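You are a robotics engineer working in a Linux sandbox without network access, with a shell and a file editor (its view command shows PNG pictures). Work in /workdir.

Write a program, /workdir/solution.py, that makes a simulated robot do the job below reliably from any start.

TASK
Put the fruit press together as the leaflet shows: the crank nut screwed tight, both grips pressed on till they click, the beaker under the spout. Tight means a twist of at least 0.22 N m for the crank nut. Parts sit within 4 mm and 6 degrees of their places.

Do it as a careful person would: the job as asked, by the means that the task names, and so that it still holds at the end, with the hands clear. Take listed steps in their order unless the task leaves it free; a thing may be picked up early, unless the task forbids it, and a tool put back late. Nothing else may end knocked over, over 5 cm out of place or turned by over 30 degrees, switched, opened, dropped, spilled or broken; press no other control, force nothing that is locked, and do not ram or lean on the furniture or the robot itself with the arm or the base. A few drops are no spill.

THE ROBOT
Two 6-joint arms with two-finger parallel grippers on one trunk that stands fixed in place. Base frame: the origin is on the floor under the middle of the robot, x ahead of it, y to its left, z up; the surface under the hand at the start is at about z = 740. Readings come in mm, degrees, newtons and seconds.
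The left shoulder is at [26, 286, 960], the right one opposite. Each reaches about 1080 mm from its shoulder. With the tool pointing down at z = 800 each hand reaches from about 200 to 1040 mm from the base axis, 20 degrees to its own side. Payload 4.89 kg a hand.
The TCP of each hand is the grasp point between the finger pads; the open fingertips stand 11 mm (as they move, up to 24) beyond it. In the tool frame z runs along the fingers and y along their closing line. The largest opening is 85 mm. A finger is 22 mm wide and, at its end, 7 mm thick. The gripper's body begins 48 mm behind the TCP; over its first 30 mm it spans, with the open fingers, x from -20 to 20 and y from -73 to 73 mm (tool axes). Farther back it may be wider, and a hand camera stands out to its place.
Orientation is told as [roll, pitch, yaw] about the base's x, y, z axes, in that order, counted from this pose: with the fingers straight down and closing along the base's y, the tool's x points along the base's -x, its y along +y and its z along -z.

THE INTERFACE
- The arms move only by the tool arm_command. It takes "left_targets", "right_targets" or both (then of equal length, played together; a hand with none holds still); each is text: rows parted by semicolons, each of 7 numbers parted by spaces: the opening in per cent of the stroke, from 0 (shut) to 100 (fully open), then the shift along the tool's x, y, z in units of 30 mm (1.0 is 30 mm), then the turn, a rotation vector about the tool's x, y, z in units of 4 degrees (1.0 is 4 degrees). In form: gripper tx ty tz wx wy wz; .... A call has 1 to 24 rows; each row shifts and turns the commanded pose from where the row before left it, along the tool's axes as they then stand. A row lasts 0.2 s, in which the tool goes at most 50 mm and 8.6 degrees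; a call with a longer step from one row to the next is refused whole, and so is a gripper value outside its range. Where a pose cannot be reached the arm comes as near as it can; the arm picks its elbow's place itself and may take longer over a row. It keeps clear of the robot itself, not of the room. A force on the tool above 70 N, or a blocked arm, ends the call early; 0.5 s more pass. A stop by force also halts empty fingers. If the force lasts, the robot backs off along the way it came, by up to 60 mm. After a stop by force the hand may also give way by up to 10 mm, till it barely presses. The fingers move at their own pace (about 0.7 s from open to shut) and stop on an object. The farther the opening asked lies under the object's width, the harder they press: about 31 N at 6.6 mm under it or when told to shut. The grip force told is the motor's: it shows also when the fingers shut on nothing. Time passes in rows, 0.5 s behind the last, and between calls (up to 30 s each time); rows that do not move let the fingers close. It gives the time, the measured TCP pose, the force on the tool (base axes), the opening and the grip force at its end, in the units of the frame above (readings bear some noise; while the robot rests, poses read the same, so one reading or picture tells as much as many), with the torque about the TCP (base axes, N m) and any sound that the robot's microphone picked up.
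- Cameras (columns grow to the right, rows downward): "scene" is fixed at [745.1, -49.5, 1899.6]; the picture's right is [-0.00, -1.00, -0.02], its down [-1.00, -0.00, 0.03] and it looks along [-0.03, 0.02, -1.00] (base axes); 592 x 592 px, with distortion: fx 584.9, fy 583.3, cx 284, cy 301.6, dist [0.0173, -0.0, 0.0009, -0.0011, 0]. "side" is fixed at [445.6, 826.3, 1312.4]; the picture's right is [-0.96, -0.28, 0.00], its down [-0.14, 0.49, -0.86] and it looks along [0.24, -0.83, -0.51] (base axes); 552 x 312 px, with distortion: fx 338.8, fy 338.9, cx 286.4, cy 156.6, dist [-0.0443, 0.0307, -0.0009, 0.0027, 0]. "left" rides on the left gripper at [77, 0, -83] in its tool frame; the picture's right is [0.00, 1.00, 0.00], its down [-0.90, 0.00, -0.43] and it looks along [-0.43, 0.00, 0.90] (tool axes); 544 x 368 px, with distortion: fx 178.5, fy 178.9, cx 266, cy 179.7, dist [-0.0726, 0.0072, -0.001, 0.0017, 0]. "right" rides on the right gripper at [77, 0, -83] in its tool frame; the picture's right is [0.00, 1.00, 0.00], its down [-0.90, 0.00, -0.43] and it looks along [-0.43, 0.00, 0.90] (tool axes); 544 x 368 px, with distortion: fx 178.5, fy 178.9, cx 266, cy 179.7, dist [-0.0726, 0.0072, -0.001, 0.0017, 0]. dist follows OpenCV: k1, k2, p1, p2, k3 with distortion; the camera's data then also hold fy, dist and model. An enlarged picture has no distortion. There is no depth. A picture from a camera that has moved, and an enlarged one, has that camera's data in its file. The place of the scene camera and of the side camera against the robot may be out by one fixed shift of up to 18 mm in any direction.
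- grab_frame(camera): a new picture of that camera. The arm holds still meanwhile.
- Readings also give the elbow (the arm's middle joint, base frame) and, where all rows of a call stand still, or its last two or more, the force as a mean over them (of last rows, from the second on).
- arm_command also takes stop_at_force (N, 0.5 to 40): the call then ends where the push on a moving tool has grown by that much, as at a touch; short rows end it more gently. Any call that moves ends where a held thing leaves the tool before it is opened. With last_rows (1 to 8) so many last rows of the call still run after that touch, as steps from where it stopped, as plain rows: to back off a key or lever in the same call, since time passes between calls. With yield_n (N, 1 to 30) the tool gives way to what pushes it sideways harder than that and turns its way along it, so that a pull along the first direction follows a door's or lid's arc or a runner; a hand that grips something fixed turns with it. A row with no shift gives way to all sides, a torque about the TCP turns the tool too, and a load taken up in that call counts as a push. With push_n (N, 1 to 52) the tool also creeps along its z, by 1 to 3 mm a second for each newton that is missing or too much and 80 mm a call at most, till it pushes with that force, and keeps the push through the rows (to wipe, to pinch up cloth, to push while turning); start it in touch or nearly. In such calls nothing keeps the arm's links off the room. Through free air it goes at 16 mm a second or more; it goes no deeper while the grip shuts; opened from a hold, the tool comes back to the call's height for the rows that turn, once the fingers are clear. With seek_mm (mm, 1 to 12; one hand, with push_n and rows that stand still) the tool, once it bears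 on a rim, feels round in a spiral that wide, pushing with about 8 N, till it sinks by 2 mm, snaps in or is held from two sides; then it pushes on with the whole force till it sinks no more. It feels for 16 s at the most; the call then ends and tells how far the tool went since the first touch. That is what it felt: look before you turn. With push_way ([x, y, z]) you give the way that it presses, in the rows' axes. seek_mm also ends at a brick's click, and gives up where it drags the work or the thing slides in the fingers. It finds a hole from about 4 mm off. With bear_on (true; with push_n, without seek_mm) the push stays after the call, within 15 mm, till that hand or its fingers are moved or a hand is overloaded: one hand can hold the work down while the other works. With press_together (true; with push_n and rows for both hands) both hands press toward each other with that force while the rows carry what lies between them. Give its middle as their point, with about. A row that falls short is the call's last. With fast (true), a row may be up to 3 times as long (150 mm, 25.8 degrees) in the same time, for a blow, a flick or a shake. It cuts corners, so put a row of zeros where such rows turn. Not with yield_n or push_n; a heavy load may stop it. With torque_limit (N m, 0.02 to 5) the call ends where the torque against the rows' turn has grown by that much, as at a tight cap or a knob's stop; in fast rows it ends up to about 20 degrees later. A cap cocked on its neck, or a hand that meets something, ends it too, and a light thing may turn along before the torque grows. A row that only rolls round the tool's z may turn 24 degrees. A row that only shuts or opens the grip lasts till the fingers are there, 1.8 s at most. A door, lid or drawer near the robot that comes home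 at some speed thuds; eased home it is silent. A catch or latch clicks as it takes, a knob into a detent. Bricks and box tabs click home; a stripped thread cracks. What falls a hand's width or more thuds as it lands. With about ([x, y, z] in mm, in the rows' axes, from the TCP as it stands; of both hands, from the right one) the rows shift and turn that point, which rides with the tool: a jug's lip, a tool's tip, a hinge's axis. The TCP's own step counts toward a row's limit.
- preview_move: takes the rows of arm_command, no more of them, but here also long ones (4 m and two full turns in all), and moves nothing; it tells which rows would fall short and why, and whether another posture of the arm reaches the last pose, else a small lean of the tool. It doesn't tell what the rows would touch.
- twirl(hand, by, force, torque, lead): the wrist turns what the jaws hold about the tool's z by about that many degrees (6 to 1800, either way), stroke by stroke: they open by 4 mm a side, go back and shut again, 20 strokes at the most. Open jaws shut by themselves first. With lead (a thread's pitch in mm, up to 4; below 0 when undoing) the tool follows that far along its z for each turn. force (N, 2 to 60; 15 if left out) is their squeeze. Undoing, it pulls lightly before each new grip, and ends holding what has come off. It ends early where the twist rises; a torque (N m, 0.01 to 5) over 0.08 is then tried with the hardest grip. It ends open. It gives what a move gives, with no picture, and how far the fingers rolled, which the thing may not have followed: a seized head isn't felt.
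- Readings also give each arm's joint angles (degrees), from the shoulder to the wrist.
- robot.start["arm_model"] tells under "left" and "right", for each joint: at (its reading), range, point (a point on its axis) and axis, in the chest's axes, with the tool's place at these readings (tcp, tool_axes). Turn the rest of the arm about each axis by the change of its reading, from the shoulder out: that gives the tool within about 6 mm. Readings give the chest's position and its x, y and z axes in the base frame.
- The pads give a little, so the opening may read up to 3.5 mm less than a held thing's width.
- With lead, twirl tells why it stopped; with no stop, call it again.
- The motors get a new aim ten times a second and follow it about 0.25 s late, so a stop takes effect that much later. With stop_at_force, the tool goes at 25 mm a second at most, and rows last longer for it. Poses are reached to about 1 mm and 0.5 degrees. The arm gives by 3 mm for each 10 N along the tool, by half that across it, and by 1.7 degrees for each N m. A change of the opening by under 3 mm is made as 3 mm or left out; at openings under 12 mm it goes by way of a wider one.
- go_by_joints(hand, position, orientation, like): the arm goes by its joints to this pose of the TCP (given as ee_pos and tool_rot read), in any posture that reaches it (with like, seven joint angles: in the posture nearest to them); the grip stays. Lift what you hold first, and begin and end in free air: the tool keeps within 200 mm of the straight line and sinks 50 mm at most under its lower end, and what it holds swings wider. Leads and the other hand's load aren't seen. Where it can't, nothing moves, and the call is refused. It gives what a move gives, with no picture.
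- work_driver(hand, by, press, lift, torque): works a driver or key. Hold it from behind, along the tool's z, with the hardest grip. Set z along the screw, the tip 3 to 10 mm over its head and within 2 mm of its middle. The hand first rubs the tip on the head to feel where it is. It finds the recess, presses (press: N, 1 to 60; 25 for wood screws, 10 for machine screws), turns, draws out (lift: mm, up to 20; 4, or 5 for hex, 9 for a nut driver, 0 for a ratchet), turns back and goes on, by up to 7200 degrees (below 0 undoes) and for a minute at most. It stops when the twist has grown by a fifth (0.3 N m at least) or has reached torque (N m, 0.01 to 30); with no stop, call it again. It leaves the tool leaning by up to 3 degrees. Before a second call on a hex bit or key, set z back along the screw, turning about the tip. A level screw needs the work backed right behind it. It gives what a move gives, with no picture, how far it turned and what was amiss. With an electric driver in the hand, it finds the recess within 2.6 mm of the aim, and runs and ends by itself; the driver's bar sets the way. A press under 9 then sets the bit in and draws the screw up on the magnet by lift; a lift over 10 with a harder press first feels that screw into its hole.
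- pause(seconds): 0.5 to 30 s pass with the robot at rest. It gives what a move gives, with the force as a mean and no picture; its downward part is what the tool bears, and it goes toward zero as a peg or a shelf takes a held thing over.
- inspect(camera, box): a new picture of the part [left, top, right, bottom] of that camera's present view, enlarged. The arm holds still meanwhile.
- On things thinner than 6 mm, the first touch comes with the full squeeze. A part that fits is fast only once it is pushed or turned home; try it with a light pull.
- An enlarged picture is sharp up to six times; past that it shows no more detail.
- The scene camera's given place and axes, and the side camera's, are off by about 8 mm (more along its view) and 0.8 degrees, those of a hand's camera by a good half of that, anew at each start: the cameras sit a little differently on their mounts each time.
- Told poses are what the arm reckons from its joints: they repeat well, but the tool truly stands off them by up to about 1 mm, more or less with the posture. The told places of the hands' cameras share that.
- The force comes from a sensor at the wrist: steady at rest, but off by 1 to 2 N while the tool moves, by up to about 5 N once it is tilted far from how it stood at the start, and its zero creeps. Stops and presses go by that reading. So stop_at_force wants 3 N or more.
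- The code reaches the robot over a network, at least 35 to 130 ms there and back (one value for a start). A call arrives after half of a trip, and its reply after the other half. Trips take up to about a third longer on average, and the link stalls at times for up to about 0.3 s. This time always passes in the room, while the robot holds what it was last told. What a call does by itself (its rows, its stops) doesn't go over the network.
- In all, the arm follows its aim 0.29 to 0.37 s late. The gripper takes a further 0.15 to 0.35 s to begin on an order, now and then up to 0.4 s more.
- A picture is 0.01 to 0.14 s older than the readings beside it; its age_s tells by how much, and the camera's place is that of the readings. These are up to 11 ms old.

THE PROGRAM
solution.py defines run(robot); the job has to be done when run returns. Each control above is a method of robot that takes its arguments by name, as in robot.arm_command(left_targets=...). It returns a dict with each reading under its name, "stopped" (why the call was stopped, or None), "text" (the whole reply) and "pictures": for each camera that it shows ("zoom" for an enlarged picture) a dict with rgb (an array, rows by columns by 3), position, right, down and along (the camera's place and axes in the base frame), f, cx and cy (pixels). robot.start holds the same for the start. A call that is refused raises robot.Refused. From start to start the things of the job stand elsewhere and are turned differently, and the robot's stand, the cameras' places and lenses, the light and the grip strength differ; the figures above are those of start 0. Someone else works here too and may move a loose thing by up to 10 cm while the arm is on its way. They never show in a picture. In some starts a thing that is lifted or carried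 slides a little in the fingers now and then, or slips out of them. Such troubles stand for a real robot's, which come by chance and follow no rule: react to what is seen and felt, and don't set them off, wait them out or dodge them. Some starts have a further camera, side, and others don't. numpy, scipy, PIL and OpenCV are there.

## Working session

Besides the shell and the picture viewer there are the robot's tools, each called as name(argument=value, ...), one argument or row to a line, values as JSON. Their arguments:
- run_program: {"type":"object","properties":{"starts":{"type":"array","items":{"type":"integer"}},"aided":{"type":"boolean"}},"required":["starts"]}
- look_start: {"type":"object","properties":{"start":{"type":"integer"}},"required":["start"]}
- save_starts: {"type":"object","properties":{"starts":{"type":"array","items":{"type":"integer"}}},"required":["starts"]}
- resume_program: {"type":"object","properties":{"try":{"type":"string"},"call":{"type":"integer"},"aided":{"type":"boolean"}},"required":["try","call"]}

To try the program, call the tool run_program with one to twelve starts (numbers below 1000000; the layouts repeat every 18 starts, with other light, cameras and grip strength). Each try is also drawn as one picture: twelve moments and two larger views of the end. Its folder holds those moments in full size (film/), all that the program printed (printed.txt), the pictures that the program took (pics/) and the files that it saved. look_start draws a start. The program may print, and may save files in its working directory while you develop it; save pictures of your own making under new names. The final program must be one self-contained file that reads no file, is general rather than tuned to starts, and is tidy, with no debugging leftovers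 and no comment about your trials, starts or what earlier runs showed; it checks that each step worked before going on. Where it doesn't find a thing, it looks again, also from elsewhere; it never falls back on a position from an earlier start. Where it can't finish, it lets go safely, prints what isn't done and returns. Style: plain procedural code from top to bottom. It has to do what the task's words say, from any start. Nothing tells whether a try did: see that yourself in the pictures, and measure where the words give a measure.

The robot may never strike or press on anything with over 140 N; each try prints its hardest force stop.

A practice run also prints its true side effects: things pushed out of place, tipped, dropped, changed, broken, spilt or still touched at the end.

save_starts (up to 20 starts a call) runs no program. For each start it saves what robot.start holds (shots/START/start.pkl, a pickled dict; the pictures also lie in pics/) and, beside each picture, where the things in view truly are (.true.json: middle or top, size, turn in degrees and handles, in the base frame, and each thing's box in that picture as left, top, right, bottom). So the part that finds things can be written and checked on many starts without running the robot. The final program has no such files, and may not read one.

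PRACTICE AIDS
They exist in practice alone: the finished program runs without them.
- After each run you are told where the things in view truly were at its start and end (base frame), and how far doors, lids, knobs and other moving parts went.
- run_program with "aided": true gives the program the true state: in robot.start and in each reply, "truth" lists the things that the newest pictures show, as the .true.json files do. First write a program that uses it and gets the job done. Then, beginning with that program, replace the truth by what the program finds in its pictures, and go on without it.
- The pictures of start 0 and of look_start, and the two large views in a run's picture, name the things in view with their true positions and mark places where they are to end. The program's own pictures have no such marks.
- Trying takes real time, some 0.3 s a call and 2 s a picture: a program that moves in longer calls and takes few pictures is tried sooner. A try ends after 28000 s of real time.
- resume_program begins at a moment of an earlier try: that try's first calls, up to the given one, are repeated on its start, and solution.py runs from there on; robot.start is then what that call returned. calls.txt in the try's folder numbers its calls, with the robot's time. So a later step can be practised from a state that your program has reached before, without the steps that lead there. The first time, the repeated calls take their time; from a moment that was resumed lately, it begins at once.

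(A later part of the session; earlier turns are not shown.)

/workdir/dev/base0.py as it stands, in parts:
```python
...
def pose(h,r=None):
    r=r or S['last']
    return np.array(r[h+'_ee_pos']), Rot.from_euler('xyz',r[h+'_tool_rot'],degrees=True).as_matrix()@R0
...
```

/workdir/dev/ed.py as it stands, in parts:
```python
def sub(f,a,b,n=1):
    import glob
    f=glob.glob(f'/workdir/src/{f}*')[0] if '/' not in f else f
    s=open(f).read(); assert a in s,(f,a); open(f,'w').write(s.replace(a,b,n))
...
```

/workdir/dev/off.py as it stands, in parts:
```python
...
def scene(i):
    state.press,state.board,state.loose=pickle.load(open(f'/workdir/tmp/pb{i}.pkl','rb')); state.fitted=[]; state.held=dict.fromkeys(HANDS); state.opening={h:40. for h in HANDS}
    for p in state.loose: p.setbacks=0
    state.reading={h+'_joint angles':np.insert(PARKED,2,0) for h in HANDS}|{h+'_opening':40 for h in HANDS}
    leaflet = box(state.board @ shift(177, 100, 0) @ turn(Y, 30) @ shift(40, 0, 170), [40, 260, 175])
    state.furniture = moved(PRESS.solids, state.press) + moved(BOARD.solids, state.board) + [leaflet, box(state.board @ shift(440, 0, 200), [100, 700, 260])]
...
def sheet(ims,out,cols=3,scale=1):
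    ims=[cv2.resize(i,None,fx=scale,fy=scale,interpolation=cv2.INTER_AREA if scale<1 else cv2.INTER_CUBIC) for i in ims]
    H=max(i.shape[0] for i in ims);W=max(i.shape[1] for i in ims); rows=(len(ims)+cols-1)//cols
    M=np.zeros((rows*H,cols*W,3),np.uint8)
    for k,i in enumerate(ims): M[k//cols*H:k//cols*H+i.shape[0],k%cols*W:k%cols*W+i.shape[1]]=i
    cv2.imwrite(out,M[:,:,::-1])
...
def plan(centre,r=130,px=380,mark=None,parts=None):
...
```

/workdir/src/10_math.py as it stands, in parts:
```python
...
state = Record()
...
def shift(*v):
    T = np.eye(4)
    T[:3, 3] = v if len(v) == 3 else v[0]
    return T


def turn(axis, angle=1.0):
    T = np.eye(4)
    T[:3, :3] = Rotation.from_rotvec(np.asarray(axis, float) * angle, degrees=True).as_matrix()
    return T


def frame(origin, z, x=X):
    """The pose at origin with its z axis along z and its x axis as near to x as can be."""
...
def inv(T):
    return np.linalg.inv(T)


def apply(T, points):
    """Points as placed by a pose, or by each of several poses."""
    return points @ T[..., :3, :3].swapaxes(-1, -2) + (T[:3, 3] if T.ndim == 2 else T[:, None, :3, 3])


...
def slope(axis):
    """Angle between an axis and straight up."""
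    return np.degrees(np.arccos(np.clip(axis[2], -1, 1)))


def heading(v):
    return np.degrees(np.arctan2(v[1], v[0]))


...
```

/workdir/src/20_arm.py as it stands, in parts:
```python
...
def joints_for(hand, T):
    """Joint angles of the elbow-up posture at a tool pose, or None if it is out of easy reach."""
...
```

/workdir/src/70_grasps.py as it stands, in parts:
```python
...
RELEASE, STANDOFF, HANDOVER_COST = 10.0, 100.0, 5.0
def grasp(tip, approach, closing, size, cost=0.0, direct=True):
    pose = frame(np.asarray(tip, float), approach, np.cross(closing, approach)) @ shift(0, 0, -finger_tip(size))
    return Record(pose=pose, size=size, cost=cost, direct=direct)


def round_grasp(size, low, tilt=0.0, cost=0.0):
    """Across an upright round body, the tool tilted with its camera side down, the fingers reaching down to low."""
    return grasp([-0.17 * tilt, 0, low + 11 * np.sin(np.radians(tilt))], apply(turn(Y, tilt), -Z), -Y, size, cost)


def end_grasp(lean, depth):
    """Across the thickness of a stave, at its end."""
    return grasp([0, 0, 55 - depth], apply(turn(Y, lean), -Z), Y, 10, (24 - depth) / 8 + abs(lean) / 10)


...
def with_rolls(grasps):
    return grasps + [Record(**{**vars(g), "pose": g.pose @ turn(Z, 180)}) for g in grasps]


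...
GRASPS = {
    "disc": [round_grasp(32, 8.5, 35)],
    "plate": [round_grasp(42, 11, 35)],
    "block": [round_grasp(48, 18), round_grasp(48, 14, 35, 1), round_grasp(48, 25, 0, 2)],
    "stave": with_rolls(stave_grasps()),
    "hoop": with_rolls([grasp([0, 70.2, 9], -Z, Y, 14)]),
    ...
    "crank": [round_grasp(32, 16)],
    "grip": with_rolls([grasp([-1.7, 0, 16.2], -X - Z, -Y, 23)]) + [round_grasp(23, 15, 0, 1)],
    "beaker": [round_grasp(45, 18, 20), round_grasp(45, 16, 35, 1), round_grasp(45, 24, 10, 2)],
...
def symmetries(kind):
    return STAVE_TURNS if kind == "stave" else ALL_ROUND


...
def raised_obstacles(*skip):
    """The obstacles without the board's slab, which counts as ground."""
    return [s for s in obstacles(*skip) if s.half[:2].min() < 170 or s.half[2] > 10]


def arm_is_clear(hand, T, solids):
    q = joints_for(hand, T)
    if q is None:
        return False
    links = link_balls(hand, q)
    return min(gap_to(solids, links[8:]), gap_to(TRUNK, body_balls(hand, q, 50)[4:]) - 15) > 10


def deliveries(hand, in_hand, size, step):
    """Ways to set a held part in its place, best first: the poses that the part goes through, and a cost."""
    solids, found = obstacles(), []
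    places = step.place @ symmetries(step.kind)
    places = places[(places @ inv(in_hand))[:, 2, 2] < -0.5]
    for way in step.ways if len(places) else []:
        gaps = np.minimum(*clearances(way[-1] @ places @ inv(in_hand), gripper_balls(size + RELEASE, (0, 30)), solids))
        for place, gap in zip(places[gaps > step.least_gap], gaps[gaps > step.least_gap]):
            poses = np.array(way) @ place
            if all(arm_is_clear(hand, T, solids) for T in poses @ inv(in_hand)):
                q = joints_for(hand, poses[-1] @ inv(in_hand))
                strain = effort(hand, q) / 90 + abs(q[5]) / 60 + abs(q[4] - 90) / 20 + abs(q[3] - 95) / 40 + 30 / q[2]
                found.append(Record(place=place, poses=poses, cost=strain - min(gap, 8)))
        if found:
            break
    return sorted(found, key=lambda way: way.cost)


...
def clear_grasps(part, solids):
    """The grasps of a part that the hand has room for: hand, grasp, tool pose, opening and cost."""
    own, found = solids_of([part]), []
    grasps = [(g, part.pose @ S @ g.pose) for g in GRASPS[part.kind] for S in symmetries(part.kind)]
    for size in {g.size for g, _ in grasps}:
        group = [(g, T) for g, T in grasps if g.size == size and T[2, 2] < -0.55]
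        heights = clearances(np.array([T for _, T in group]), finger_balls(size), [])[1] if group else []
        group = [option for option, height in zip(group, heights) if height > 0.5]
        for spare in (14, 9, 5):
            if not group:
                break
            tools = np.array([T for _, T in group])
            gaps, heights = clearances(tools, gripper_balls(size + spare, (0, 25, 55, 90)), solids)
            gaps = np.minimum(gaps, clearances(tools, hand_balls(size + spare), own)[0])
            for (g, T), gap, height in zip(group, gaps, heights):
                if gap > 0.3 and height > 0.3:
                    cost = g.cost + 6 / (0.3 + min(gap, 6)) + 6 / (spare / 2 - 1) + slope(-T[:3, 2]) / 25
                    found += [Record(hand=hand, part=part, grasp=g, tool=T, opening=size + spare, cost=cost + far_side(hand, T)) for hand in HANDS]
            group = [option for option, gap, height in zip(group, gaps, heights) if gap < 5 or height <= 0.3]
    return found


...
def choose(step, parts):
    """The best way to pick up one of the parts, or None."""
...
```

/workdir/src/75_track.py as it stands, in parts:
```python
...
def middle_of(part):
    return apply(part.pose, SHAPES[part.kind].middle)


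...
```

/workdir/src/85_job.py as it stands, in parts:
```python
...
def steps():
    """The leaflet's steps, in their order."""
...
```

```bash
cd /workdir; cat src/80_hands.py src/85_job.py dev/head.py dev/build.py dev/ed.py dev/t5.py
```

```text
# ---------------------------------------------------------------- picking and placing

def feel(hand, T, force=5.0, **options):
    """Move the tool toward a pose till it touches. Returns how far short it ended."""
    stopped = glide(hand, T, step=20.0, stop_at_force=force, **options)
    short = apart(state.aim[hand], T)[0] if stopped else 0.0
    log("  feel", hand, bool(stopped), round(short, 1), state.reading[hand + "_force"], untwist(inv(T) @ measured(hand)))  #D
    return short


def check_hold(hand):
    held = state.held[hand]
    if not held.size - 5 < width(hand) < held.size + 4:
        log("  width", width(hand), held.size)  #D
        state.lost_at = state.aim[hand][:3, 3]
        if width(hand) < 4:
            state.held[hand] = None
        raise Setback(f"the {held.kind} is not in the fingers as it should be")


def let_go(hand, back=60.0):
    """Open the fingers and draw the hand back."""
    held, state.held[hand] = state.held[hand], None
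    set_jaws(hand, (held.size if held else width(hand)) + RELEASE)
    play(hand, [state.aim[hand] @ shift(0, 0, -d) for d in (5, 15, 30)] + line(state.aim[hand] @ shift(0, 0, -30), state.aim[hand] @ shift(0, 0, -back)))


def still_there(hand, part, views):
    """A last look from the hand on its way in; the part's pose gains from it."""
    shape, solids = SHAPES[part.kind], obstacles(part)
    view = snap(hand, middle_of(part), np.linalg.norm(shape.half) + 15)
    seen = refine(shape, part.pose, [view], solids, reaches=(2.5, 2, 1.5, 1), stiffness=(30,) * 6)
    aside = np.linalg.norm(np.cross(apply(seen, shape.middle) - middle_of(part), unit(middle_of(part) - view.eye)))
    score = support(shape, seen, [view], solids)
    log("  last look", round(score, 2), round(aside, 1))  #D
    show("last", [view], [(shape, seen)], solids)  #D
    if score < 0.15 or aside > 2.5:
        return False
    part.pose = refine(shape, part.pose, views + [view], solids, reaches=(1.5, 1, 0.7))
    return True


def slide(part):
    """Press two fingertips on a boxed-in stave and slide it to where there is room round it."""
    solids, top = raised_obstacles(part), apply(part.pose, SHAPES["stave"].skin)[:, 2].max() - part.pose[2, 3]
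    for way, roll, opening in itertools.product(slide_plans(part)[:12], (90, -90), (50, 20)):
        hand = nearer_hand(way[0][:3, 3])
        start, squared, end = np.array(way) @ shift(0, 0, top + finger_tip(opening)) @ turn(Z, roll) @ POINTING_DOWN
        path = line(start, squared, 3, 3) + line(squared, end, 9)
        above = [T @ shift(0, 0, -STANDOFF) for T in (start, end)]
        if clearances(np.array(path), gripper_balls(opening, (0, 50)), solids)[0].min() > 1 and all(arm_is_clear(hand, T, solids) for T in [start, end] + above):
            break
    else:
        return
    log("slide", hand, start[:3, 3], untwist(inv(way[0]) @ way[1]), untwist(inv(way[0]) @ way[2]))  #D
    state.opening[hand] = opening
    travel(hand, above[0])
    state.way_out[hand] = above[0]
    glide(hand, start @ shift(0, 0, -20))
    if feel(hand, start @ shift(0, 0, 5), 5) > 12:
        raise Setback("the fingers met something over the stave")
    pressed = inv(start) @ state.aim[hand]
    play(hand, [state.aim[hand]] * 2, push_n=9)
    play(hand, [T @ pressed for T in path], push_n=9)
    log("  slid", state.reading[hand + "_force"], untwist(inv(end) @ measured(hand)))  #D
    glide(hand, state.aim[hand] @ shift(0, 0, -STANDOFF))
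    state.way_out[hand] = None
    part.pose, part.setbacks = way[2] @ inv(way[0]) @ part.pose, 0
    state.lost_at = (way[0][:3, 3] + way[2][:3, 3]) / 2


def pick(step):
    """Pick up a part for a step. Returns the hand that holds it."""
    def candidates():
        return [part for part in state.loose if part.kind == step.kind]

    if not candidates():
        search(step.kind)
    way = choose(step, candidates())
    if way is None and not candidates():
        raise Setback(f"no {step.kind} is to be seen")
    target = way.part if way else max(candidates(), key=urgency)
    spot = middle_of(target)
    state.lost_at = spot
    state.searches += 1
    hand = way.hand if way else nearer_hand(spot)
    views = look_around(hand, spot, 265, 105, start=47.0 * state.searches)
    update(views, spot, 95)
    close = [part for part in candidates() if np.linalg.norm(middle_of(part) - spot) < 70]
    way = choose(step, close)
    if way is None:
        for part in close:
            part.setbacks += 1
        if close and step.kind == "stave" and choose(step, candidates()) is None:
            slide(max(close, key=urgency))
        raise Setback(f"the {step.kind} cannot be grasped" if close else f"the {step.kind} is gone from its place")
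    hand, part = way.hand, way.part
    log("pick", step.kind, hand, middle_of(part), "size", way.grasp.size, way.opening, "cost", round(way.cost, 1), "tilt", round(slope(-way.tool[:3, 2])), way.direct)  #D
    part.setbacks += 1
    hold = inv(part.pose) @ way.tool
    state.opening[hand] = way.opening
    travel(hand, way.tool @ shift(0, 0, -STANDOFF))
    state.way_out[hand] = state.aim[hand]
    if feel(hand, way.tool @ shift(0, 0, -45), 4) > 0 or not still_there(hand, part, views):
        raise Setback(f"the {step.kind} has moved")
    short = feel(hand, part.pose @ hold, 4)
    if short > 4:
        raise Setback("the fingers met something on their way in")
    set_jaws(hand, 0)
    log("  shut", width(hand), state.reading[hand + "_grasp_force"], state.reading[hand + "_force"])  #D
    if not way.grasp.size - 5 < width(hand) < way.grasp.size + 3:
        set_jaws(hand, way.opening)
        raise Setback(f"the fingers did not close on the {step.kind}")
    state.loose = [other for other in state.loose if other is not part]
    state.held[hand] = Record(kind=part.kind, pose=shift(0, 0, short) @ inv(hold), size=way.grasp.size, direct=way.direct)
    state.way_out[hand] = None
    stopped = play(hand, [shift(0, 0, rise) @ state.aim[hand] for rise in (2, 5, 9, 14, 20, 28, 38, 52, 70, 90, 110, 125)])
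    log("  lifted", stopped, width(hand), state.reading[hand + "_force"], state.reading[hand + "_wrist_torque"])  #D
    check_hold(hand)
    return hand


def hand_over(giver, step):
    """Pass the held stave to the other hand, which takes it by its end. Returns that hand."""
    taker, held = OTHER[giver], state.held[giver]
    plan = meeting(giver, held.pose, held.size, takings(taker, step))
    if plan is None:
        raise Setback("the hands cannot meet")
    T, G = plan
    state.opening[taker] = 30.0
    travel(giver, T)
    check_hold(giver)
    travel(taker, T @ held.pose @ G @ shift(0, 0, -55))
    middle = (state.aim[giver] @ held.pose)[:3, 3]
    measure_held(giver, [snap(hand, middle, 65) for hand in HANDS])
    goal = state.aim[giver] @ held.pose @ G
    state.way_out[taker] = goal @ shift(0, 0, -55)
    glide(taker, goal @ shift(0, 0, -40))
    short = feel(taker, goal, 4)
    if short > 6:
        raise Setback("the hands did not meet")
    set_jaws(taker, 0)
    log("  taken", width(taker), state.reading[taker + "_force"], state.reading[taker + "_wrist_torque"])  #D
    if not 5 < width(taker) < 13:
        set_jaws(taker, 30)
        raise Setback("the other hand did not get hold of the stave")
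    state.held[taker] = Record(kind="stave", pose=shift(0, 0, short) @ inv(G), size=10, direct=True)
    state.way_out[taker] = None
    let_go(giver)
    check_hold(taker)
    return taker


def line_up(hand, step):
    """Hold the part over its place and see how it sits in the fingers. Returns the way in."""
    held, watcher, shape = state.held[hand], OTHER[hand], SHAPES[step.kind]
    for _ in range(3):
        ways = deliveries(hand, held.pose, held.size, step)
        if not ways:
            held.direct = False
            raise Setback(f"the {held.kind} cannot be set in as it is held")
        travel(hand, ways[0].poses[0] @ inv(held.pose))
        check_hold(hand)
        before, middle = held.pose, apply(ways[0].poses[0], shape.middle)
        posted = take_post(watcher, (middle + apply(state.press, [0, 0, 70])) / 2, state.aim[hand][:3, 1])
        step.cameras = [hand, watcher] if posted else [hand]
        seen = measure_held(hand, [anchored(camera, middle, np.linalg.norm(shape.half) + 25) for camera in step.cameras])
        if seen and apart(before, held.pose)[1] < 8:
            break
    return ways[0]


def set_in(hand, step):
    """Bring the held part to its place. Returns that place, as turned for it."""
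    way, held = line_up(hand, step), state.held[hand]
    tools = list(way.poses @ inv(held.pose))
    tools[-1] = shift(0, 0, -1.5) @ tools[-1]
    glide(hand, tools[0], step=5.0)
    state.way_out[hand] = tools[0]
    for T in tools[1:]:
        if feel(hand, T, step.force) > 0:
            break
    check_hold(hand)
    short = apart(state.aim[hand], tools[-1])[0]
    if step.slack < short < step.seek_from:
        play(hand, [state.aim[hand]] * 2, push_n=10, seek_mm=4, push_way=list(-state.aim[hand][2, :3]))
        short = state.aim[hand][2, 3] - tools[-1][2, 3]
        log("  sought", state.reading["text"].split("\n")[-2:], round(short, 1), untwist(inv(tools[-1]) @ state.aim[hand]))  #D
    if short > step.slack:
        raise Setback(f"the {held.kind} sticks {short:.0f} mm short of its place")
    state.way_out[hand] = None
    return way.place


# ---------------------------------------------------------------- the job

def plain_step(kind, place, offsets, slack, force=6.0, least_gap=1.5, seek_from=0.0, finish=None):
    """A step: the part, its place on the press, the offsets that it comes in by, and how far short it may be let go."""
    way = [shift(state.press[:3, :3] @ offset) for offset in offsets]
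    return Record(kind=kind, place=state.press @ place, ways=[way], slack=slack, force=force, least_gap=least_gap, seek_from=seek_from, finish=finish or release)


def spindle_step(kind, height, slack=6.0, **options):
    return plain_step(kind, shift(0, 0, height), [(SPINDLE_TOP + 12 - height) * Z, 0 * Z], slack, 10.0, **options)


def stave_step(socket):
    """A stave goes straight down into its socket; at the end of the arm's reach it starts tilted toward the robot."""
    step = plain_step("stave", turn(Z, 36 * socket) @ shift(SOCKET_RADIUS, 0, FLOOR + 55) @ turn(Z, 90), [124 * Z, 0 * Z], 9.0, seek_from=26.0)
    foot = apply(step.place, -55 * Z)
    step.ways.append([shift(foot + 124 * Z) @ turn(Y, -11) @ shift(-foot), shift(26 * Z), HOME])
    return step


def steps():
    """The leaflet's steps, in their order."""
    yield from (spindle_step(kind, height) for kind, height in (("disc", FLOOR), ("plate", 86), ("block", 112), ("block", 148)))
    yield from (stave_step(socket) for socket in (5, 4, 6, 3, 7, 2, 8, 1, 9, 0))
    yield plain_step("hoop", shift(0, 0, 161), [32 * Z, 8 * Z], 5.0, least_gap=0.0, seek_from=14.0)
    yield spindle_step("washer", 184, least_gap=0.3)
    yield spindle_step("crank", 194, slack=20.0, finish=tighten)
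    crank = inv(state.press) @ state.fitted[-1].pose
    for side in (-1, 1):
        yield plain_step("grip", crank @ shift(side * PIN_PLACE, 0, 14), [26 * Z, 0 * Z], 11.0, 10.0, seek_from=17.0, finish=click_on)
    yield plain_step("beaker", shift(RING_PLACE, 0, 6), [55 * X + 50 * Z, 55 * X + 6.5 * Z, 6.5 * Z, 0 * Z], 4.0, 4.0)


def release(hand, step, place):
    let_go(hand)
    return sight_part(step.kind, place, step.cameras)[0]


def tighten(hand, step, place):
    """Screw the crank nut down."""
    held = state.held[hand]
    for _ in range(3):
        axis = state.aim[hand] @ held.pose
        axis = frame(np.r_[state.press[:2, 3], axis[2, 3]], Z)
        play(hand, [axis @ turn(Z, -8 * k) @ inv(axis) @ state.aim[hand] for k in range(1, 6)], push_n=5)
        log("  turn", measured(hand)[:3, 3] - state.press[:3, 3], state.reading[hand + "_force"], state.reading[hand + "_wrist_torque"], joints(hand)[5])  #D
    state.held[hand] = None
    set_jaws(hand, 42)
    glide(hand, frame(np.r_[state.press[:2, 3], state.aim[hand][2, 3]], -Z, state.aim[hand][:3, 0]))
    for _ in range(8):
        ask("twirl", hand=hand, by=360, force=30, torque=0.33, lead=4)
        state.aim[hand], state.opening[hand] = measured(hand), width(hand)
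        log("  twirl", measured(hand)[:3, 3] - state.press[:3, 3], state.reading["stopped"], width(hand), joints(hand)[5])  #D
        sight_part("crank", place, step.cameras[1:])
        if state.reading["stopped"]:
            break
    let_go(hand)
    return sight_part(step.kind, place, step.cameras)[0]


def click_on(hand, step, place):
    """Press a grip that stands on its pin home with the shut fingertips."""
    let_go(hand)
    seen = sight_part(step.kind, place, step.cameras)[0]
    state.fitted.append(Record(kind="grip", pose=seen))
    top = apply(seen, 38.5 * Z)
    tools = frame(top + (finger_tip(0) + 10) * Z, -Z) @ ALL_ROUND
    tools = [T for T in tools if arm_is_clear(hand, T, obstacles())]
    T = min(tools, key=lambda T: effort(hand, joints_for(hand, T)))
    state.opening[hand] = 0
    travel(hand, T @ shift(0, 0, -12))
    state.fitted.pop()
    feel(hand, T @ shift(0, 0, 25), 5)
    for force in (15, 30, 48):
        play(hand, [state.aim[hand]] * 5, push_n=force)
        log("  pressed", force, measured(hand)[2, 3] - finger_tip(0) - 38.5 - place[2, 3], state.reading[hand + "_force"])  #D
    glide(hand, T @ shift(0, 0, -25))
    return sight_part(step.kind, place, step.cameras)[0]


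def recover():
    """After a setback, bring the hands back into free air."""
    for hand in HANDS:
        if state.way_out[hand] is not None:
            glide(hand, state.way_out[hand], step=12.0)
            state.way_out[hand] = None
        if state.held[hand] and width(hand) < 4:
            state.held[hand], state.lost_at = None, state.aim[hand][:3, 3]


def do_step(step):
    hand = next((hand for hand in HANDS if state.held[hand]), None) or pick(step)
    if not state.held[hand].direct:
        hand = hand_over(hand, step)
    place = set_in(hand, step)
    seen = step.finish(hand, step, place)
    state.fitted.append(Record(kind=step.kind, pose=seen if step.kind == "crank" else place))


def wake(robot):
    state.robot, state.reading = robot, robot.start
    state.aim = {hand: measured(hand) for hand in HANDS}
    state.opening = {hand: 85.0 for hand in HANDS}
    state.held, state.way_out = dict.fromkeys(HANDS), dict.fromkeys(HANDS)
    state.lenses = robot.start["pictures"]
    state.trim = {camera: np.eye(4) for camera in robot.start["pictures"]}
    state.mount = {hand: inv(measured(hand)) @ told_pose(robot.start["pictures"][hand]) for hand in HANDS}
    state.loose, state.fitted, state.lost_at, state.searches = [], [], None, 0
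    state.furniture = [box(shift(700, 0, TABLE_TOP), [500, 700, 270])]


def run(robot):
    if not resumed(robot):  #D
        wake(robot)
        survey()
    for number, step in enumerate(steps()):
        if number < getattr(state, "number", 0) or skipped(number): continue  #D
        if number >= STOP: break  #D
        state.number = number  #D
        dump(number)  #D
        for attempt in range(8):
            try:
                do_step(step)
                break
            except Setback as trouble:
                log("SETBACK", trouble)  #D
                recover()
        else:
            print(f"Not done: {step.kind}")
            return

import pickle, time, os, glob
np.set_printoptions(precision=1, suppress=True, linewidth=200)
def log(*a):
    t = state.reading["time"] if hasattr(state, "reading") else 0
    with open("log.txt", "a") as f: print(f"{t:.0f}#{getattr(state,'calls',0)}", *a, file=f)
def brief(parts): return " ".join(f"{p.kind[:2]}{100*p.score:.0f}" for p in parts)
def show(name, views, items, solids=()):
    ims = []
    for v in views:
        im = v.rgb.copy(); study(v); im[v.masked] = im[v.masked] * 0.8 + [0, 0, 40]
        for sh, T in items:
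            o = visible(sh, T, v, solids)
            if not len(o): continue
            for p, e in zip(project(v, apply(T, o[:, :3])), misfits(v, T, o, 2.5)[1]):
                cv2.circle(im, tuple(np.rint(p * 16).astype(int)), 20, (0, 255, 255) if abs(e) < 1.5 else (255, 0, 255), -1, cv2.LINE_AA, 4)
        ims.append(cv2.resize(im, (544, 368)))
    if ims: cv2.imwrite(f"v{state.calls:04d}_{name}.jpg", np.hstack(ims)[:, :, ::-1])
def dump(number):
    log("STEP", number, "cpu", round(time.process_time()))
    pickle.dump({k: v for k, v in vars(state).items() if k not in ("robot", "reading")} | {"time": state.reading["time"]}, open(f"state{number:02d}.pkl", "wb"))
def resumed(robot):
    if not RESUME: return False
    for f in sorted(glob.glob(RESUME)):
        d = pickle.load(open(f, "rb"))
        if abs(d["time"] - robot.start["time"]) < 3 and all(np.linalg.norm(d["aim"][h][:3, 3] - robot.start[h + "_ee_pos"]) < 3 for h in HANDS):
            vars(state).update(d); state.robot, state.reading = robot, robot.start; log("resumed", f); return True
    raise SystemExit("no state")
def skipped(number):
    return SKIP and 4 <= number <= 14 and any(abs(state.press[0, 3] - x) < 10 for x in SKIP)
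import glob,sys,re
args=dict(a.split('=') for a in sys.argv[1:] if '=' in a)
final='final' in sys.argv
out=''
for f in sorted(glob.glob('/workdir/src/*.py')):
    s=open(f).read()
    if final: s=''.join(l for l in s.splitlines(True) if not l.rstrip().endswith('#D'))
    out+=('\n\n' if out else '')+s.strip('\n')+'\n'
    if f.endswith('10_math.py') and not final: out+=open('/workdir/dev/head.py').read()+f"SKIP=[{args.get('skip','')}]\nSTOP={args.get('stop',99)}\nRESUME={args.get('resume','')!r}\n"
if not final: out+='''
_run = run
def run(robot):
    try: _run(robot)
    except Exception:
        import traceback; log("CRASH", traceback.format_exc()); print("CRASH")
    log("END cpu", round(time.process_time()))
'''
compile(out,'s','exec'); open('/workdir/solution.py','w').write(out); print(len(out.splitlines()),'lines')
def sub(f,a,b,n=1):
    import glob
    f=glob.glob(f'/workdir/src/{f}*')[0] if '/' not in f else f
    s=open(f).read(); assert a in s,(f,a); open(f,'w').write(s.replace(a,b,n))
def redo(f,name,text):
    """replace a top-level function"""
    import glob,re
    f=glob.glob(f'/workdir/src/{f}*')[0]; s=open(f).read()
    m=re.search(r'^def '+name+r'\(.*?(?=^\S|\Z)',s,re.S|re.M); assert m,(f,name)
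    rest=s[m.end():]; text=text.strip('\n')
    open(f,'w').write(s[:m.start()]+(text+('\n\n\n' if rest else '\n') if text else '')+rest)
exec(open('/workdir/dev/off.py').read())
for i in map(int,sys.argv[1:]):
    scene(i); out=[]; t=time.time()
    for st in steps():
        c=[p for p in state.loose if p.kind==st.kind]; w=choose(st,c)
        if w is None:
            p=max(c,key=urgency); out.append(st.kind[:2]+'!'+str((middle_of(p)-state.press[:3,3]).round().astype(int).tolist())+str(len(c)))
            if st.kind=='stave':
                pl=slide_plans(p); out.append('noslide' if not pl else str(untwist(inv(pl[0][0])@pl[0][2])[[0,1,5]].round()))
                if pl: p.pose=pl[0][2]@inv(pl[0][0])@p.pose; w=choose(st,[p])
        if w: p=w.part; out.append(f"{st.kind[:2].replace('st','')}{w.hand[0]}{'' if w.direct else '+'}{w.cost+5*urgency(p):.0f}")
        state.loose=[q for q in state.loose if q is not p]; state.fitted.append(Record(kind=st.kind,pose=st.place))
    print(i,f'{time.time()-t:.0f}s',*out,flush=True)
```

```bash
cd /workdir; cat dev/off.py; ls runs tmp | head -120
```

```text
import glob,pickle,sys,time,json,re
for _f in sorted(glob.glob('/workdir/src/[1-8]*.py')): exec(compile(open(_f).read(),_f,'exec'))
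np.set_printoptions(precision=2,suppress=True,linewidth=200)
state.trim={c:np.eye(4) for c in('left','right','scene','side')}
def log(*a): pass
def brief(p): return ''
def show(*a): pass
def scene(i):
    state.press,state.board,state.loose=pickle.load(open(f'/workdir/tmp/pb{i}.pkl','rb')); state.fitted=[]; state.held=dict.fromkeys(HANDS); state.opening={h:40. for h in HANDS}
    for p in state.loose: p.setbacks=0
    state.reading={h+'_joint angles':np.insert(PARKED,2,0) for h in HANDS}|{h+'_opening':40 for h in HANDS}
    leaflet = box(state.board @ shift(177, 100, 0) @ turn(Y, 30) @ shift(40, 0, 170), [40, 260, 175])
    state.furniture = moved(PRESS.solids, state.press) + moved(BOARD.solids, state.board) + [leaflet, box(state.board @ shift(440, 0, 200), [100, 700, 260])]
def unpack(d):
    d=dict(d); d['rgb']=cv2.imdecode(d.pop('png'),1); d.setdefault('scale',d['f']/(d['told'][2,3]-770)); return seat(Record(**d))
def load(f): return [unpack(d) for d in pickle.load(open(f,'rb'))]
def truth(i):
    names={}
    for f in sorted(glob.glob(f'/workdir/shots/{i%18}/pics/*.true.json')):
        for t in json.load(open(f))['things']: names[(t['name'],tuple(t['centre']))]=t
    return list(names.values())
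def sheet(ims,out,cols=3,scale=1):
    ims=[cv2.resize(i,None,fx=scale,fy=scale,interpolation=cv2.INTER_AREA if scale<1 else cv2.INTER_CUBIC) for i in ims]
    H=max(i.shape[0] for i in ims);W=max(i.shape[1] for i in ims); rows=(len(ims)+cols-1)//cols
    M=np.zeros((rows*H,cols*W,3),np.uint8)
    for k,i in enumerate(ims): M[k//cols*H:k//cols*H+i.shape[0],k%cols*W:k%cols*W+i.shape[1]]=i
    cv2.imwrite(out,M[:,:,::-1])
def old(f):
    z=pickle.load(open(f,'rb'))
    return seat(Record(camera=z['cam'],told=told_pose(z),f=z['f'],centre=np.array([z['cx'],z['cy']]),rgb=np.ascontiguousarray(z['rgb']),body=np.zeros((0,4))))
def dataset(d):
    V={k:load(f'{d}/{k}.pkl') for k in('scene','cal_left','cal_right','sur_left','sur_right')}
    for c in state.trim: state.trim[c]=np.eye(4)
    vs=sum(V.values(),[])
    for v in vs: seat(v)
    calibrate(vs); return V
def edge_img(v):
    im=(study(v).rgb*0.8).astype(np.uint8); im[v.masked]//=2; im[v.masked,2]+=60; im[v.cells]=(0,255,255); return im
def overlay(v,items,scale=2,solids=(),crop=None):
    im=cv2.resize(v.rgb,None,fx=scale,fy=scale,interpolation=cv2.INTER_CUBIC); study(v)
    for sh,T,*rest in items:
        o=visible(sh,T,v,solids)
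        if not len(o): continue
        off=misfits(v,T,o,2.5)[1]
        for p,e in zip(project(v,apply(T,o[:,:3])),off):
            cv2.circle(im,tuple(np.rint((p*scale+scale/2-.5)*16).astype(int)),16,(0,255,255) if abs(e)<1.2 else (255,0,255),-1,cv2.LINE_AA,4)
        if rest: cv2.putText(im,str(rest[0]),tuple((project(v,T[:3,3])*scale).astype(int)),0,.5,(255,255,255),1,cv2.LINE_AA)
    if crop is not None:
        P,r=crop; c=project(v,np.array(P,float))*scale; r=r/pixel_size(v,np.array(P,float))*scale
        im=cv2.warpAffine(im,np.array([[200/r,0,200-c[0]*200/r],[0,200/r,200-c[1]*200/r]]),(400,400))
    return im
def tri(*obs):
    eyes=np.array([v.eye for v,u in obs]); d=np.array([rays(v,u) for v,u in obs]); p=meeting_points(eyes,d,np.zeros(len(obs),int))[0]
    return p, np.round([np.linalg.norm(np.cross(p-e,unit(x))) for e,x in zip(eyes,d)],1)
def onplane(v,u,p0,n):
    d=rays(v,u); return v.eye+d*((np.array(p0)-v.eye)@n)/(d@np.array(n))
def fitdims(make,x0,views,its=(4,3,2,1.5,1,1,1),names=None):
    x=np.array(x0,float)
    for reach in its:
        sh,T=make(x); seen=visible(sh,T,[study(v) for v in views],()); o0=placed_outline(T,sh.outline); Js=[]
        os_=[]
        for k in range(len(x)):
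            s2,T2=make(x+1e-4*np.eye(len(x))[k]); os_.append(placed_outline(T2,s2.outline))
        N=np.eye(len(x))*.05; b=np.zeros(len(x))
        for v,rows in zip(views,seen):
            if not len(rows): continue
            size=pixel_size(v,T[:3,3]); n,off=misfits(v,o0[rows],max(1.5*reach/size,1.5)); f=np.isfinite(off); rows=rows[f]; n=n[f]; off=off[f]
            J=np.stack([((project(v,o[rows,:3])-project(v,o0[rows,:3]))*n).sum(1)/1e-4 if len(o)==len(o0) else 0*off for o in os_],1)
            w=1/(1+(off/max(.6*reach/size,.6))**2)**2; N+=J.T@(J*w[:,None]); b+=J.T@(off*w)
        x+=np.linalg.solve(N,b)
    return x
def dsdir(i): return f'/workdir/runs/00{6 if i<12 else 7}_start{i}'
def cached(i):
    import os
    f=f'/workdir/tmp/trim{i}.pkl'
    if not os.path.exists(f):
        V=dataset(dsdir(i)); pickle.dump(state.trim,open(f,'wb')); return V
    state.trim=pickle.load(open(f,'rb'))
    return {k:load(f'{dsdir(i)}/{k}.pkl') for k in('scene','cal_left','cal_right','sur_left','sur_right')}
NAMES={'drain disc':'disc','pressing plate':'plate','packing block':'block','thrust washer':'washer','oak stave':'stave','iron hoop':'hoop'}
def compare(parts,tr):
    tr=[t for t in tr if t['name'] in NAMES]; out=[]; used=set(); errs=[]
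    for p in parts:
        c=apply(p.pose,SHAPES[p.kind].middle); m=[(np.linalg.norm(c-t['centre']),k) for k,t in enumerate(tr) if NAMES[t['name']]==p.kind]
        if m:
            d,k=min(m); out.append(f"{p.kind[:2]}{p.score*100:.0f}"+('' if d<3.5 else f'!{d:.0f}@{c.round()}'))
            if d<6: used.add(k); errs.append(np.r_[c-tr[k]['centre'],c[1]])
        else: out.append(f"{p.kind[:2]}{p.score*100:.0f}({slope(p.pose[:3,2]):.0f})")
    e=np.array(errs); mid=state.press[1,3]
    return str(e[e[:,3]>mid,:3].mean(0).round(1))+str(e[e[:,3]<mid,:3].mean(0).round(1))+' '.join(o for o in out if '!' in o or int(o[2:4])<50)+''.join(f" MISS {t['name']}{t['centre']}t{t['tilt']}" for k,t in enumerate(tr) if k not in used)
def plan(centre,r=130,px=380,mark=None,parts=None):
    g=np.stack(np.meshgrid(np.linspace(r,-r,px),np.linspace(r,-r,px),indexing='ij'),-1)+centre[:2]; im=np.zeros((px,px,3),np.uint8)
    im[:]=np.where(ground(np.dstack([g,0*g[...,0]]))[...,None]>state.board[2,3]-1,200,150)
    def draw(solids,col):
        for s in sorted(solids,key=lambda s:s.pose[2,3]):
            if s.half[:2].max()>200: continue
            if s.bore is None: P=np.array(list(itertools.product(*[(-h,h) for h in s.half])))
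            else: P=np.array([[s.half[0]*np.cos(a),s.half[0]*np.sin(a),z] for a in np.linspace(0,6.28,40) for z in(-s.half[2],s.half[2])])
            u=((centre[:2]+r-apply(s.pose,P)[:,:2])*px/2/r)[:,::-1]; h=cv2.convexHull(np.int32(u*8))
            if not s.bore or s.bore<30: cv2.fillConvexPoly(im,h,col,cv2.LINE_AA,3)
            cv2.polylines(im,[h],True,(0,0,0),1,cv2.LINE_AA,3)
    draw(state.furniture,(120,60,60))
    for p in sorted(parts or state.loose,key=lambda p:p.pose[2,3]): draw(solids_of([p]),(60,160,255) if p is mark else (200,150,80))
    return im
runs:
002_start0
003_start0
004_start0
005_start0
005_start15
005_start2
006_start0
006_start1
006_start10
006_start11
006_start2
006_start3
006_start4
006_start5
006_start6
006_start7
006_start8
006_start9
007_start12
007_start13
007_start14
007_start15
007_start16
007_start17
008_start11
008_start2
008_start4
008_start5
009_start2
009_start4

tmp:
55_old.py
a.png
a0.png
a1.png
a2.png
b.png
c.png
m0.png
m1.png
m2.png
o1
o2
pb0.pkl
pb1.pkl
pb10.pkl
pb11.pkl
pb12.pkl
pb13.pkl
pb14.pkl
pb15.pkl
pb16.pkl
pb17.pkl
pb2.pkl
pb3.pkl
pb4.pkl
pb5.pkl
pb6.pkl
pb7.pkl
pb8.pkl
pb9.pkl
src_v1
trim0.pkl
trim1.pkl
trim10.pkl
trim11.pkl
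trim12.pkl
trim13.pkl
trim14.pkl
trim15.pkl
trim16.pkl
trim17.pkl
trim2.pkl
trim3.pkl
trim4.pkl
trim5.pkl
trim6.pkl
trim7.pkl
trim8.pkl
trim9.pkl
x.py
```

View /workdir/start0/pics/000_side.png

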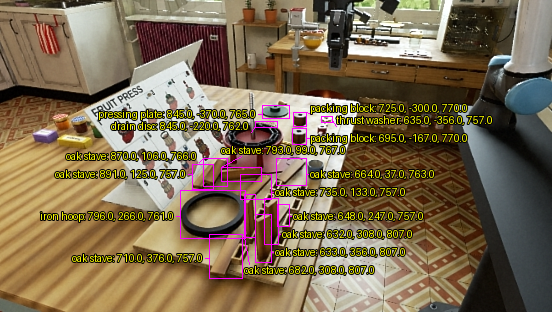

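```bash
cd /workdir; export OMP_NUM_THREADS=1; cat > tmp/x.py <<'E'
exec(open('/workdir/dev/off.py').read())
for i in range(18):
    scene(i)
    out=[]
    for p in state.loose:
        if p.kind in('grip',):
            out.append(f"{(middle_of(p)-state.press[:3,3]).round()} sl{slope(p.pose[:3,2]):.0f} hd{heading(p.pose[:3,2]):.0f} n={len(clear_grasps(p,raised_obstacles(p)))//2}")
    print(i,state.press[:3,3].round(),round(heading(-state.press[:3,0])),*out)
E
python tmp/x.py
```

```text
0 [800. -19. 752.] 0 [-211. -461.    0.] sl85 hd-174 n=2 [  45. -448.   -0.] sl85 hd-23 n=0
1 [700.  80. 751.] 0 [ -16. -396.   13.] sl83 hd-147 n=4 [-199. -353.   12.] sl83 hd145 n=4
2 [451.  29. 751.] 0 [-213. -401.   11.] sl85 hd-27 n=0 [-170. -386.   12.] sl81 hd-110 n=8
3 [750.  29. 751.] 0 [-224. -471.   -1.] sl84 hd135 n=4 [-119. -369.   12.] sl85 hd-72 n=2
4 [750. 130. 752.] 0 [-214. -393.   11.] sl84 hd7 n=2 [-111. -352.   11.] sl84 hd-123 n=2
5 [500.  80. 752.] 0 [-218. -412.   12.] sl83 hd-61 n=2 [-138. -338.   12.] sl81 hd-128 n=0
6 [800.  79. 752.] 0 [-116. -444.   -1.] sl85 hd-169 n=0 [ -74. -410.   13.] sl78 hd-85 n=6
7 [801.  80. 751.] 0 [  -2. -401.   11.] sl85 hd29 n=0 [-209. -351.   10.] sl87 hd145 n=0
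8 [749. 130. 753.] 0 [-170. -335.   20.] sl1 hd-71 n=118 [-210. -409.   12.] sl83 hd-128 n=4
9 [450.  29. 752.] 0 [-138. -494.   -1.] sl86 hd-3 n=2 [-190. -422.   11.] sl82 hd-42 n=6
10 [550.  80. 752.] 0 [-201. -493.   -1.] sl83 hd-176 n=0 [-219. -379.   11.] sl85 hd-74 n=2
11 [500.  80. 752.] 0 [ -51. -420.   10.] sl81 hd75 n=0 [-126. -395.   11.] sl87 hd80 n=0
12 [550.  30. 752.] 0 [-212. -373.   11.] sl83 hd-13 n=2 [ -92. -381.   11.] sl87 hd-165 n=2
13 [700.  80. 752.] 0 [-214. -339.   11.] sl84 hd175 n=4 [ -95. -463.   -1.] sl83 hd-24 n=2
14 [451.  30. 751.] 0 [-150. -419.   11.] sl87 hd127 n=2 [-214. -410.   10.] sl82 hd146 n=2
15 [449.  80. 752.] 0 [ -61. -347.   11.] sl82 hd-13 n=4 [-187. -415.   11.] sl84 hd13 n=2
16 [500.  80. 752.] 0 [-211. -355.   11.] sl83 hd-80 n=2 [-139. -419.   11.] sl83 hd156 n=4
17 [650.  30. 752.] 0 [-124. -396.   12.] sl85 hd-150 n=4 [-128. -350.   12.] sl85 hd20 n=10
```

```bash
cd /workdir; export OMP_NUM_THREADS=1; cat > tmp/e.py <<'E'
exec(open('/workdir/dev/ed.py').read())
sub('70','''with_rolls([grasp([-1.7, 0, 16.2], -X - Z, -Y, 23)])''','''with_rolls([grasp([x, 0, 17], -X - Z, -Y, 23, x / 2) for x in (-1.5, 0, 1.5, 3)])''')
sub('70','''    grasps = [(g, part.pose @ S @ g.pose) for g in GRASPS[part.kind] for S in symmetries(part.kind)]
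''','''    pose = part.pose if part.kind in ("stave", "crank") else frame(part.pose[:3, 3], part.pose[:3, 2], Z)
    grasps = [(g, pose @ S @ g.pose) for g in GRASPS[part.kind] for S in symmetries(part.kind)]
''')
E
python tmp/e.py; cat > tmp/x.py <<'E'
exec(open('/workdir/dev/off.py').read())
for i in range(18):
    scene(i); out=[]
    for st in steps():
        c=[p for p in state.loose if p.kind==st.kind]
        if st.kind=='grip':
            w=choose(st,c); p=w.part if w else c[0]
            out.append(f"{w.hand[0]}{w.cost:.0f}" if w else f"NONE n={len(clear_grasps(p,raised_obstacles(p)))//2}")
        else: p=c[0]
        state.loose=[q for q in state.loose if q is not p]; state.fitted.append(Record(kind=st.kind,pose=st.place))
    print(i,*out)
ims=[]
for i,xy in((9,(-238,402)),(16,(74,197))):
    scene(i); p=min(state.loose,key=lambda p:np.linalg.norm((middle_of(p)-state.press[:3,3])[:2]-xy)); print(p.pose.round(2))
    ims.append(plan(middle_of(p),mark=p))
sheet(ims,'tmp/a.png',2)
E
python tmp/x.py
```

```text
0 r3 NONE n=4
1 r3 r3
2 r5 NONE n=20
3 r3 r3
4 r3 r3
5 r3 NONE n=16
6 r3 r5
7 r3 NONE n=12
8 r3 r3
9 r3 r3
10 r3 NONE n=16
11 r3 r3
12 r3 NONE n=16
13 r3 r4
14 l15 NONE n=22
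15 r3 r3
16 r5 l15
17 r4 r5
[[  0.91   0.41  -0.   212.36]
 [ -0.     0.     1.   431.33]
 [  0.41  -0.91   0.   751.22]
 [  0.     0.     0.     1.  ]]
[[  0.82  -0.54  -0.18 574.2 ]
 [  0.15  -0.11   0.98 277.39]
 [ -0.55  -0.83  -0.01 765.13]
 [  0.     0.     0.     1.  ]]
```

View /workdir/tmp/a.png

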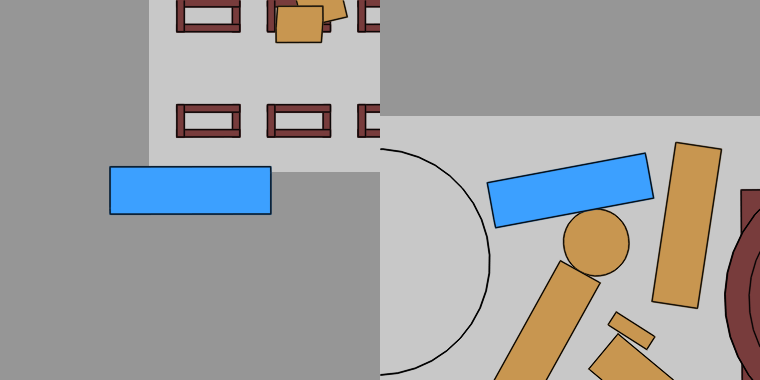

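```bash
cd /workdir; export OMP_NUM_THREADS=1; cat > tmp/x.py <<'E'
exec(open('/workdir/dev/off.py').read())
for i in (0,2,5,7,10,12,14,16):
    scene(i); out=[]
    for st in steps():
        c=[p for p in state.loose if p.kind==st.kind]
        if st.kind=='grip':
            w=choose(st,c); p=w.part if w else c[0]
            if not w or w.hand=='left':
                solids=raised_obstacles(p); print(i,middle_of(p).round(),round(heading(p.pose[:3,2])))
                for way in sorted(clear_grasps(p,solids),key=lambda w:w.cost)[:2]:
                    ok=[arm_is_clear(way.hand, T, solids) for T in (way.tool, way.tool @ shift(0, 0, -STANDOFF), shift(0, 0, 125) @ way.tool)]
                    print('  ',way.hand,ok,joints_for(way.hand,way.tool),len(deliveries(way.hand,inv(way.grasp.pose),23,st)), way.tool[:3,0])
        else: p=c[0]
        state.loose=[q for q in state.loose if q is not p]; state.fitted.append(Record(kind=st.kind,pose=st.place))
E
python tmp/x.py
```

```text
0 [ 845. -467.  751.] -23
   right [False, False, False] None 14 [-0.78  0.13  0.61]
   right [False, False, False] None 12 [ 0.78 -0.13 -0.61]
2 [ 280. -357.  763.] -110
   right [False, np.True_, False] None 21 [0.28 0.77 0.58]
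   right [False, np.True_, False] None 22 [-0.28 -0.77 -0.58]
5 [ 362. -258.  763.] -128
   right [False, False, False] None 21 [0.5  0.63 0.59]
   right [False, False, False] None 22 [-0.5  -0.63 -0.59]
7 [ 799. -321.  763.] 29
   right [False, False, False] None 12 [-0.67 -0.37  0.64]
   right [False, False, False] None 10 [ 0.67  0.37 -0.64]
10 [ 350. -413.  751.] -176
   right [False, False, False] None 21 [0.79 0.05 0.62]
   right [False, False, False] None 19 [-0.79 -0.05 -0.62]
12 [ 458. -352.  762.] -165
   right [False, False, False] None 21 [0.72 0.2  0.66]
   right [False, False, False] None 22 [-0.72 -0.2  -0.66]
14 [ 301. -389.  762.] 127
   right [False, False, False] None 19 [ 0.45 -0.6   0.66]
   right [False, False, False] None 20 [-0.45  0.6  -0.66]
14 [ 237. -380.  761.] 146
   right [False, False, False] None 21 [ 0.66 -0.45  0.61]
   right [False, False, False] None 22 [-0.66  0.45 -0.61]
16 [ 361. -338.  763.] 156
   right [False, False, False] None 21 [ 0.72 -0.32  0.62]
   right [False, False, False] None 22 [-0.72  0.32 -0.62]
```

```bash
cd /workdir; export OMP_NUM_THREADS=1; cat > tmp/e.py <<'E'
exec(open('/workdir/dev/ed.py').read())
sub('70','''with_rolls([grasp([x, 0, 17], -X - Z, -Y, 23, x / 2) for x in (-1.5, 0, 1.5, 3)]) + [round_grasp(23, 15, 0, 1)]''','''with_rolls([slant_grasp(tilt, rise) for tilt in (45, 60, 75, 90) for rise in (0, 2, 4)]) + [round_grasp(23, 15, 0, 1)]''')
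sub('70','''def end_grasp(''','''def slant_grasp(tilt, rise):
    """Across the belly of a lying grip, the tool tilted from the grip's axis, the fingers this far over the least height."""
    approach = apply(turn(Y, tilt), -Z)
    return grasp([rise - 9.3 - 11 * approach[2], 0, 23 + 8.5 * approach[2]], approach, -Y, 23, (tilt - 45) / 12 + rise / 2)


def end_grasp(''')
sub('70','''[:, 2, 2] < -0.5]''','''[:, 2, 2] < 0.2]''')
E
python tmp/e.py; cat > tmp/x.py <<'E'
exec(open('/workdir/dev/off.py').read())
for i in range(18):
    scene(i); out=[]
    for st in steps():
        c=[p for p in state.loose if p.kind==st.kind]
        if st.kind=='grip':
            w=choose(st,c); p=w.part if w else c[0]
            out.append(f"{w.hand[0]}{w.cost:.0f} t{slope(-w.grasp.pose[:3,2]):.0f} {joints_for(w.hand,deliveries(w.hand,inv(w.grasp.pose),23,st)[0].place@w.grasp.pose).round()}" if w else f"NONE n={len(clear_grasps(p,raised_obstacles(p)))//2}")
        else: p=c[0]
        state.loose=[q for q in state.loose if q is not p]; state.fitted.append(Record(kind=st.kind,pose=st.place))
    print(i,*out)
E
python tmp/x.py
```

```text
0 r4 t45 [  6.  50.  51. 107.  45.  98.] r6 t75 [ 23.  43. 102. 220.  97.   2.]
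1 r4 t45 [ 14.  47.  55. 101.  45.  88.] r4 t45 [16. 40. 65. 91. 47. 71.]
2 r5 t60 [ 35.  20. 129. 209.  94.   2.] r9 t90 [ 55.  66.  32.   8. 125.   0.]
3 r4 t45 [10. 52. 45. 92. 45. 82.] r4 t45 [ 24.  28. 100. 173.  86.  -4.]
4 r4 t45 [ 28.  45.  70. 160.  88.  -2.] r4 t45 [19. 51. 46. 86. 46. 74.]
5 r4 t45 [ 36.  20. 112. 177.  94.   4.] r5 t75 [ 60.  50.  55.  43. 147. -24.]
6 r4 t45 [ 22.  46.  67. 159.  85.  -5.] r7 t75 [ 9. 50. 62. 91. 16. 68.]
7 r4 t45 [ 13.  57.  41. 110.  46. 108.] r4 t60 [ 26.  40.  92. 192.  87.  -2.]
8 r4 t45 [16. 60. 31. 92. 45. 92.] r3 t0 [32. 53. 33. 86. 90.  2.]
9 r3 t45 [ 35.  12. 124. 181.  93.   3.] r4 t45 [ 36.   3. 135. 182.  84.  -6.]
10 r4 t45 [ 33.  24. 107. 175.  92.   2.] r7 t90 [ 57.  66.  32.   8. 153.   0.]
11 r4 t45 [ 36.  20. 112. 177.  94.   4.] r4 t45 [ 38.  12. 124. 181.  85.  -5.]
12 r3 t45 [ 28.  20. 113. 178.  89.  -1.] r5 t75 [  8.  21. 113. 110.  16.  66.]
13 r4 t45 [ 26.  36.  86. 167.  87.  -3.] r4 t60 [13. 43. 65. 81. 34. 59.]
14 r9 t90 [ 9. 39. 83. 32. 21.  0.] l18 t75 [ 52.  46.  61.  36. 127. -12.]
15 r4 t45 [ 34.  15. 119. 179.  82.  -8.] r4 t45 [ 42.   8. 129. 182.  88.  -2.]
16 r6 t45 [ 36.  20. 113. 177.  94.   4.] r6 t90 [ 60.  61.  41.  12. 150.   0.]
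17 r4 t45 [ 24.  28.  99. 173.  85.  -5.] r5 t60 [10. 34. 78. 82. 36. 54.]
```

```bash
cd /workdir; python dev/build.py skip=500,700
```

```text
1864 lines
```

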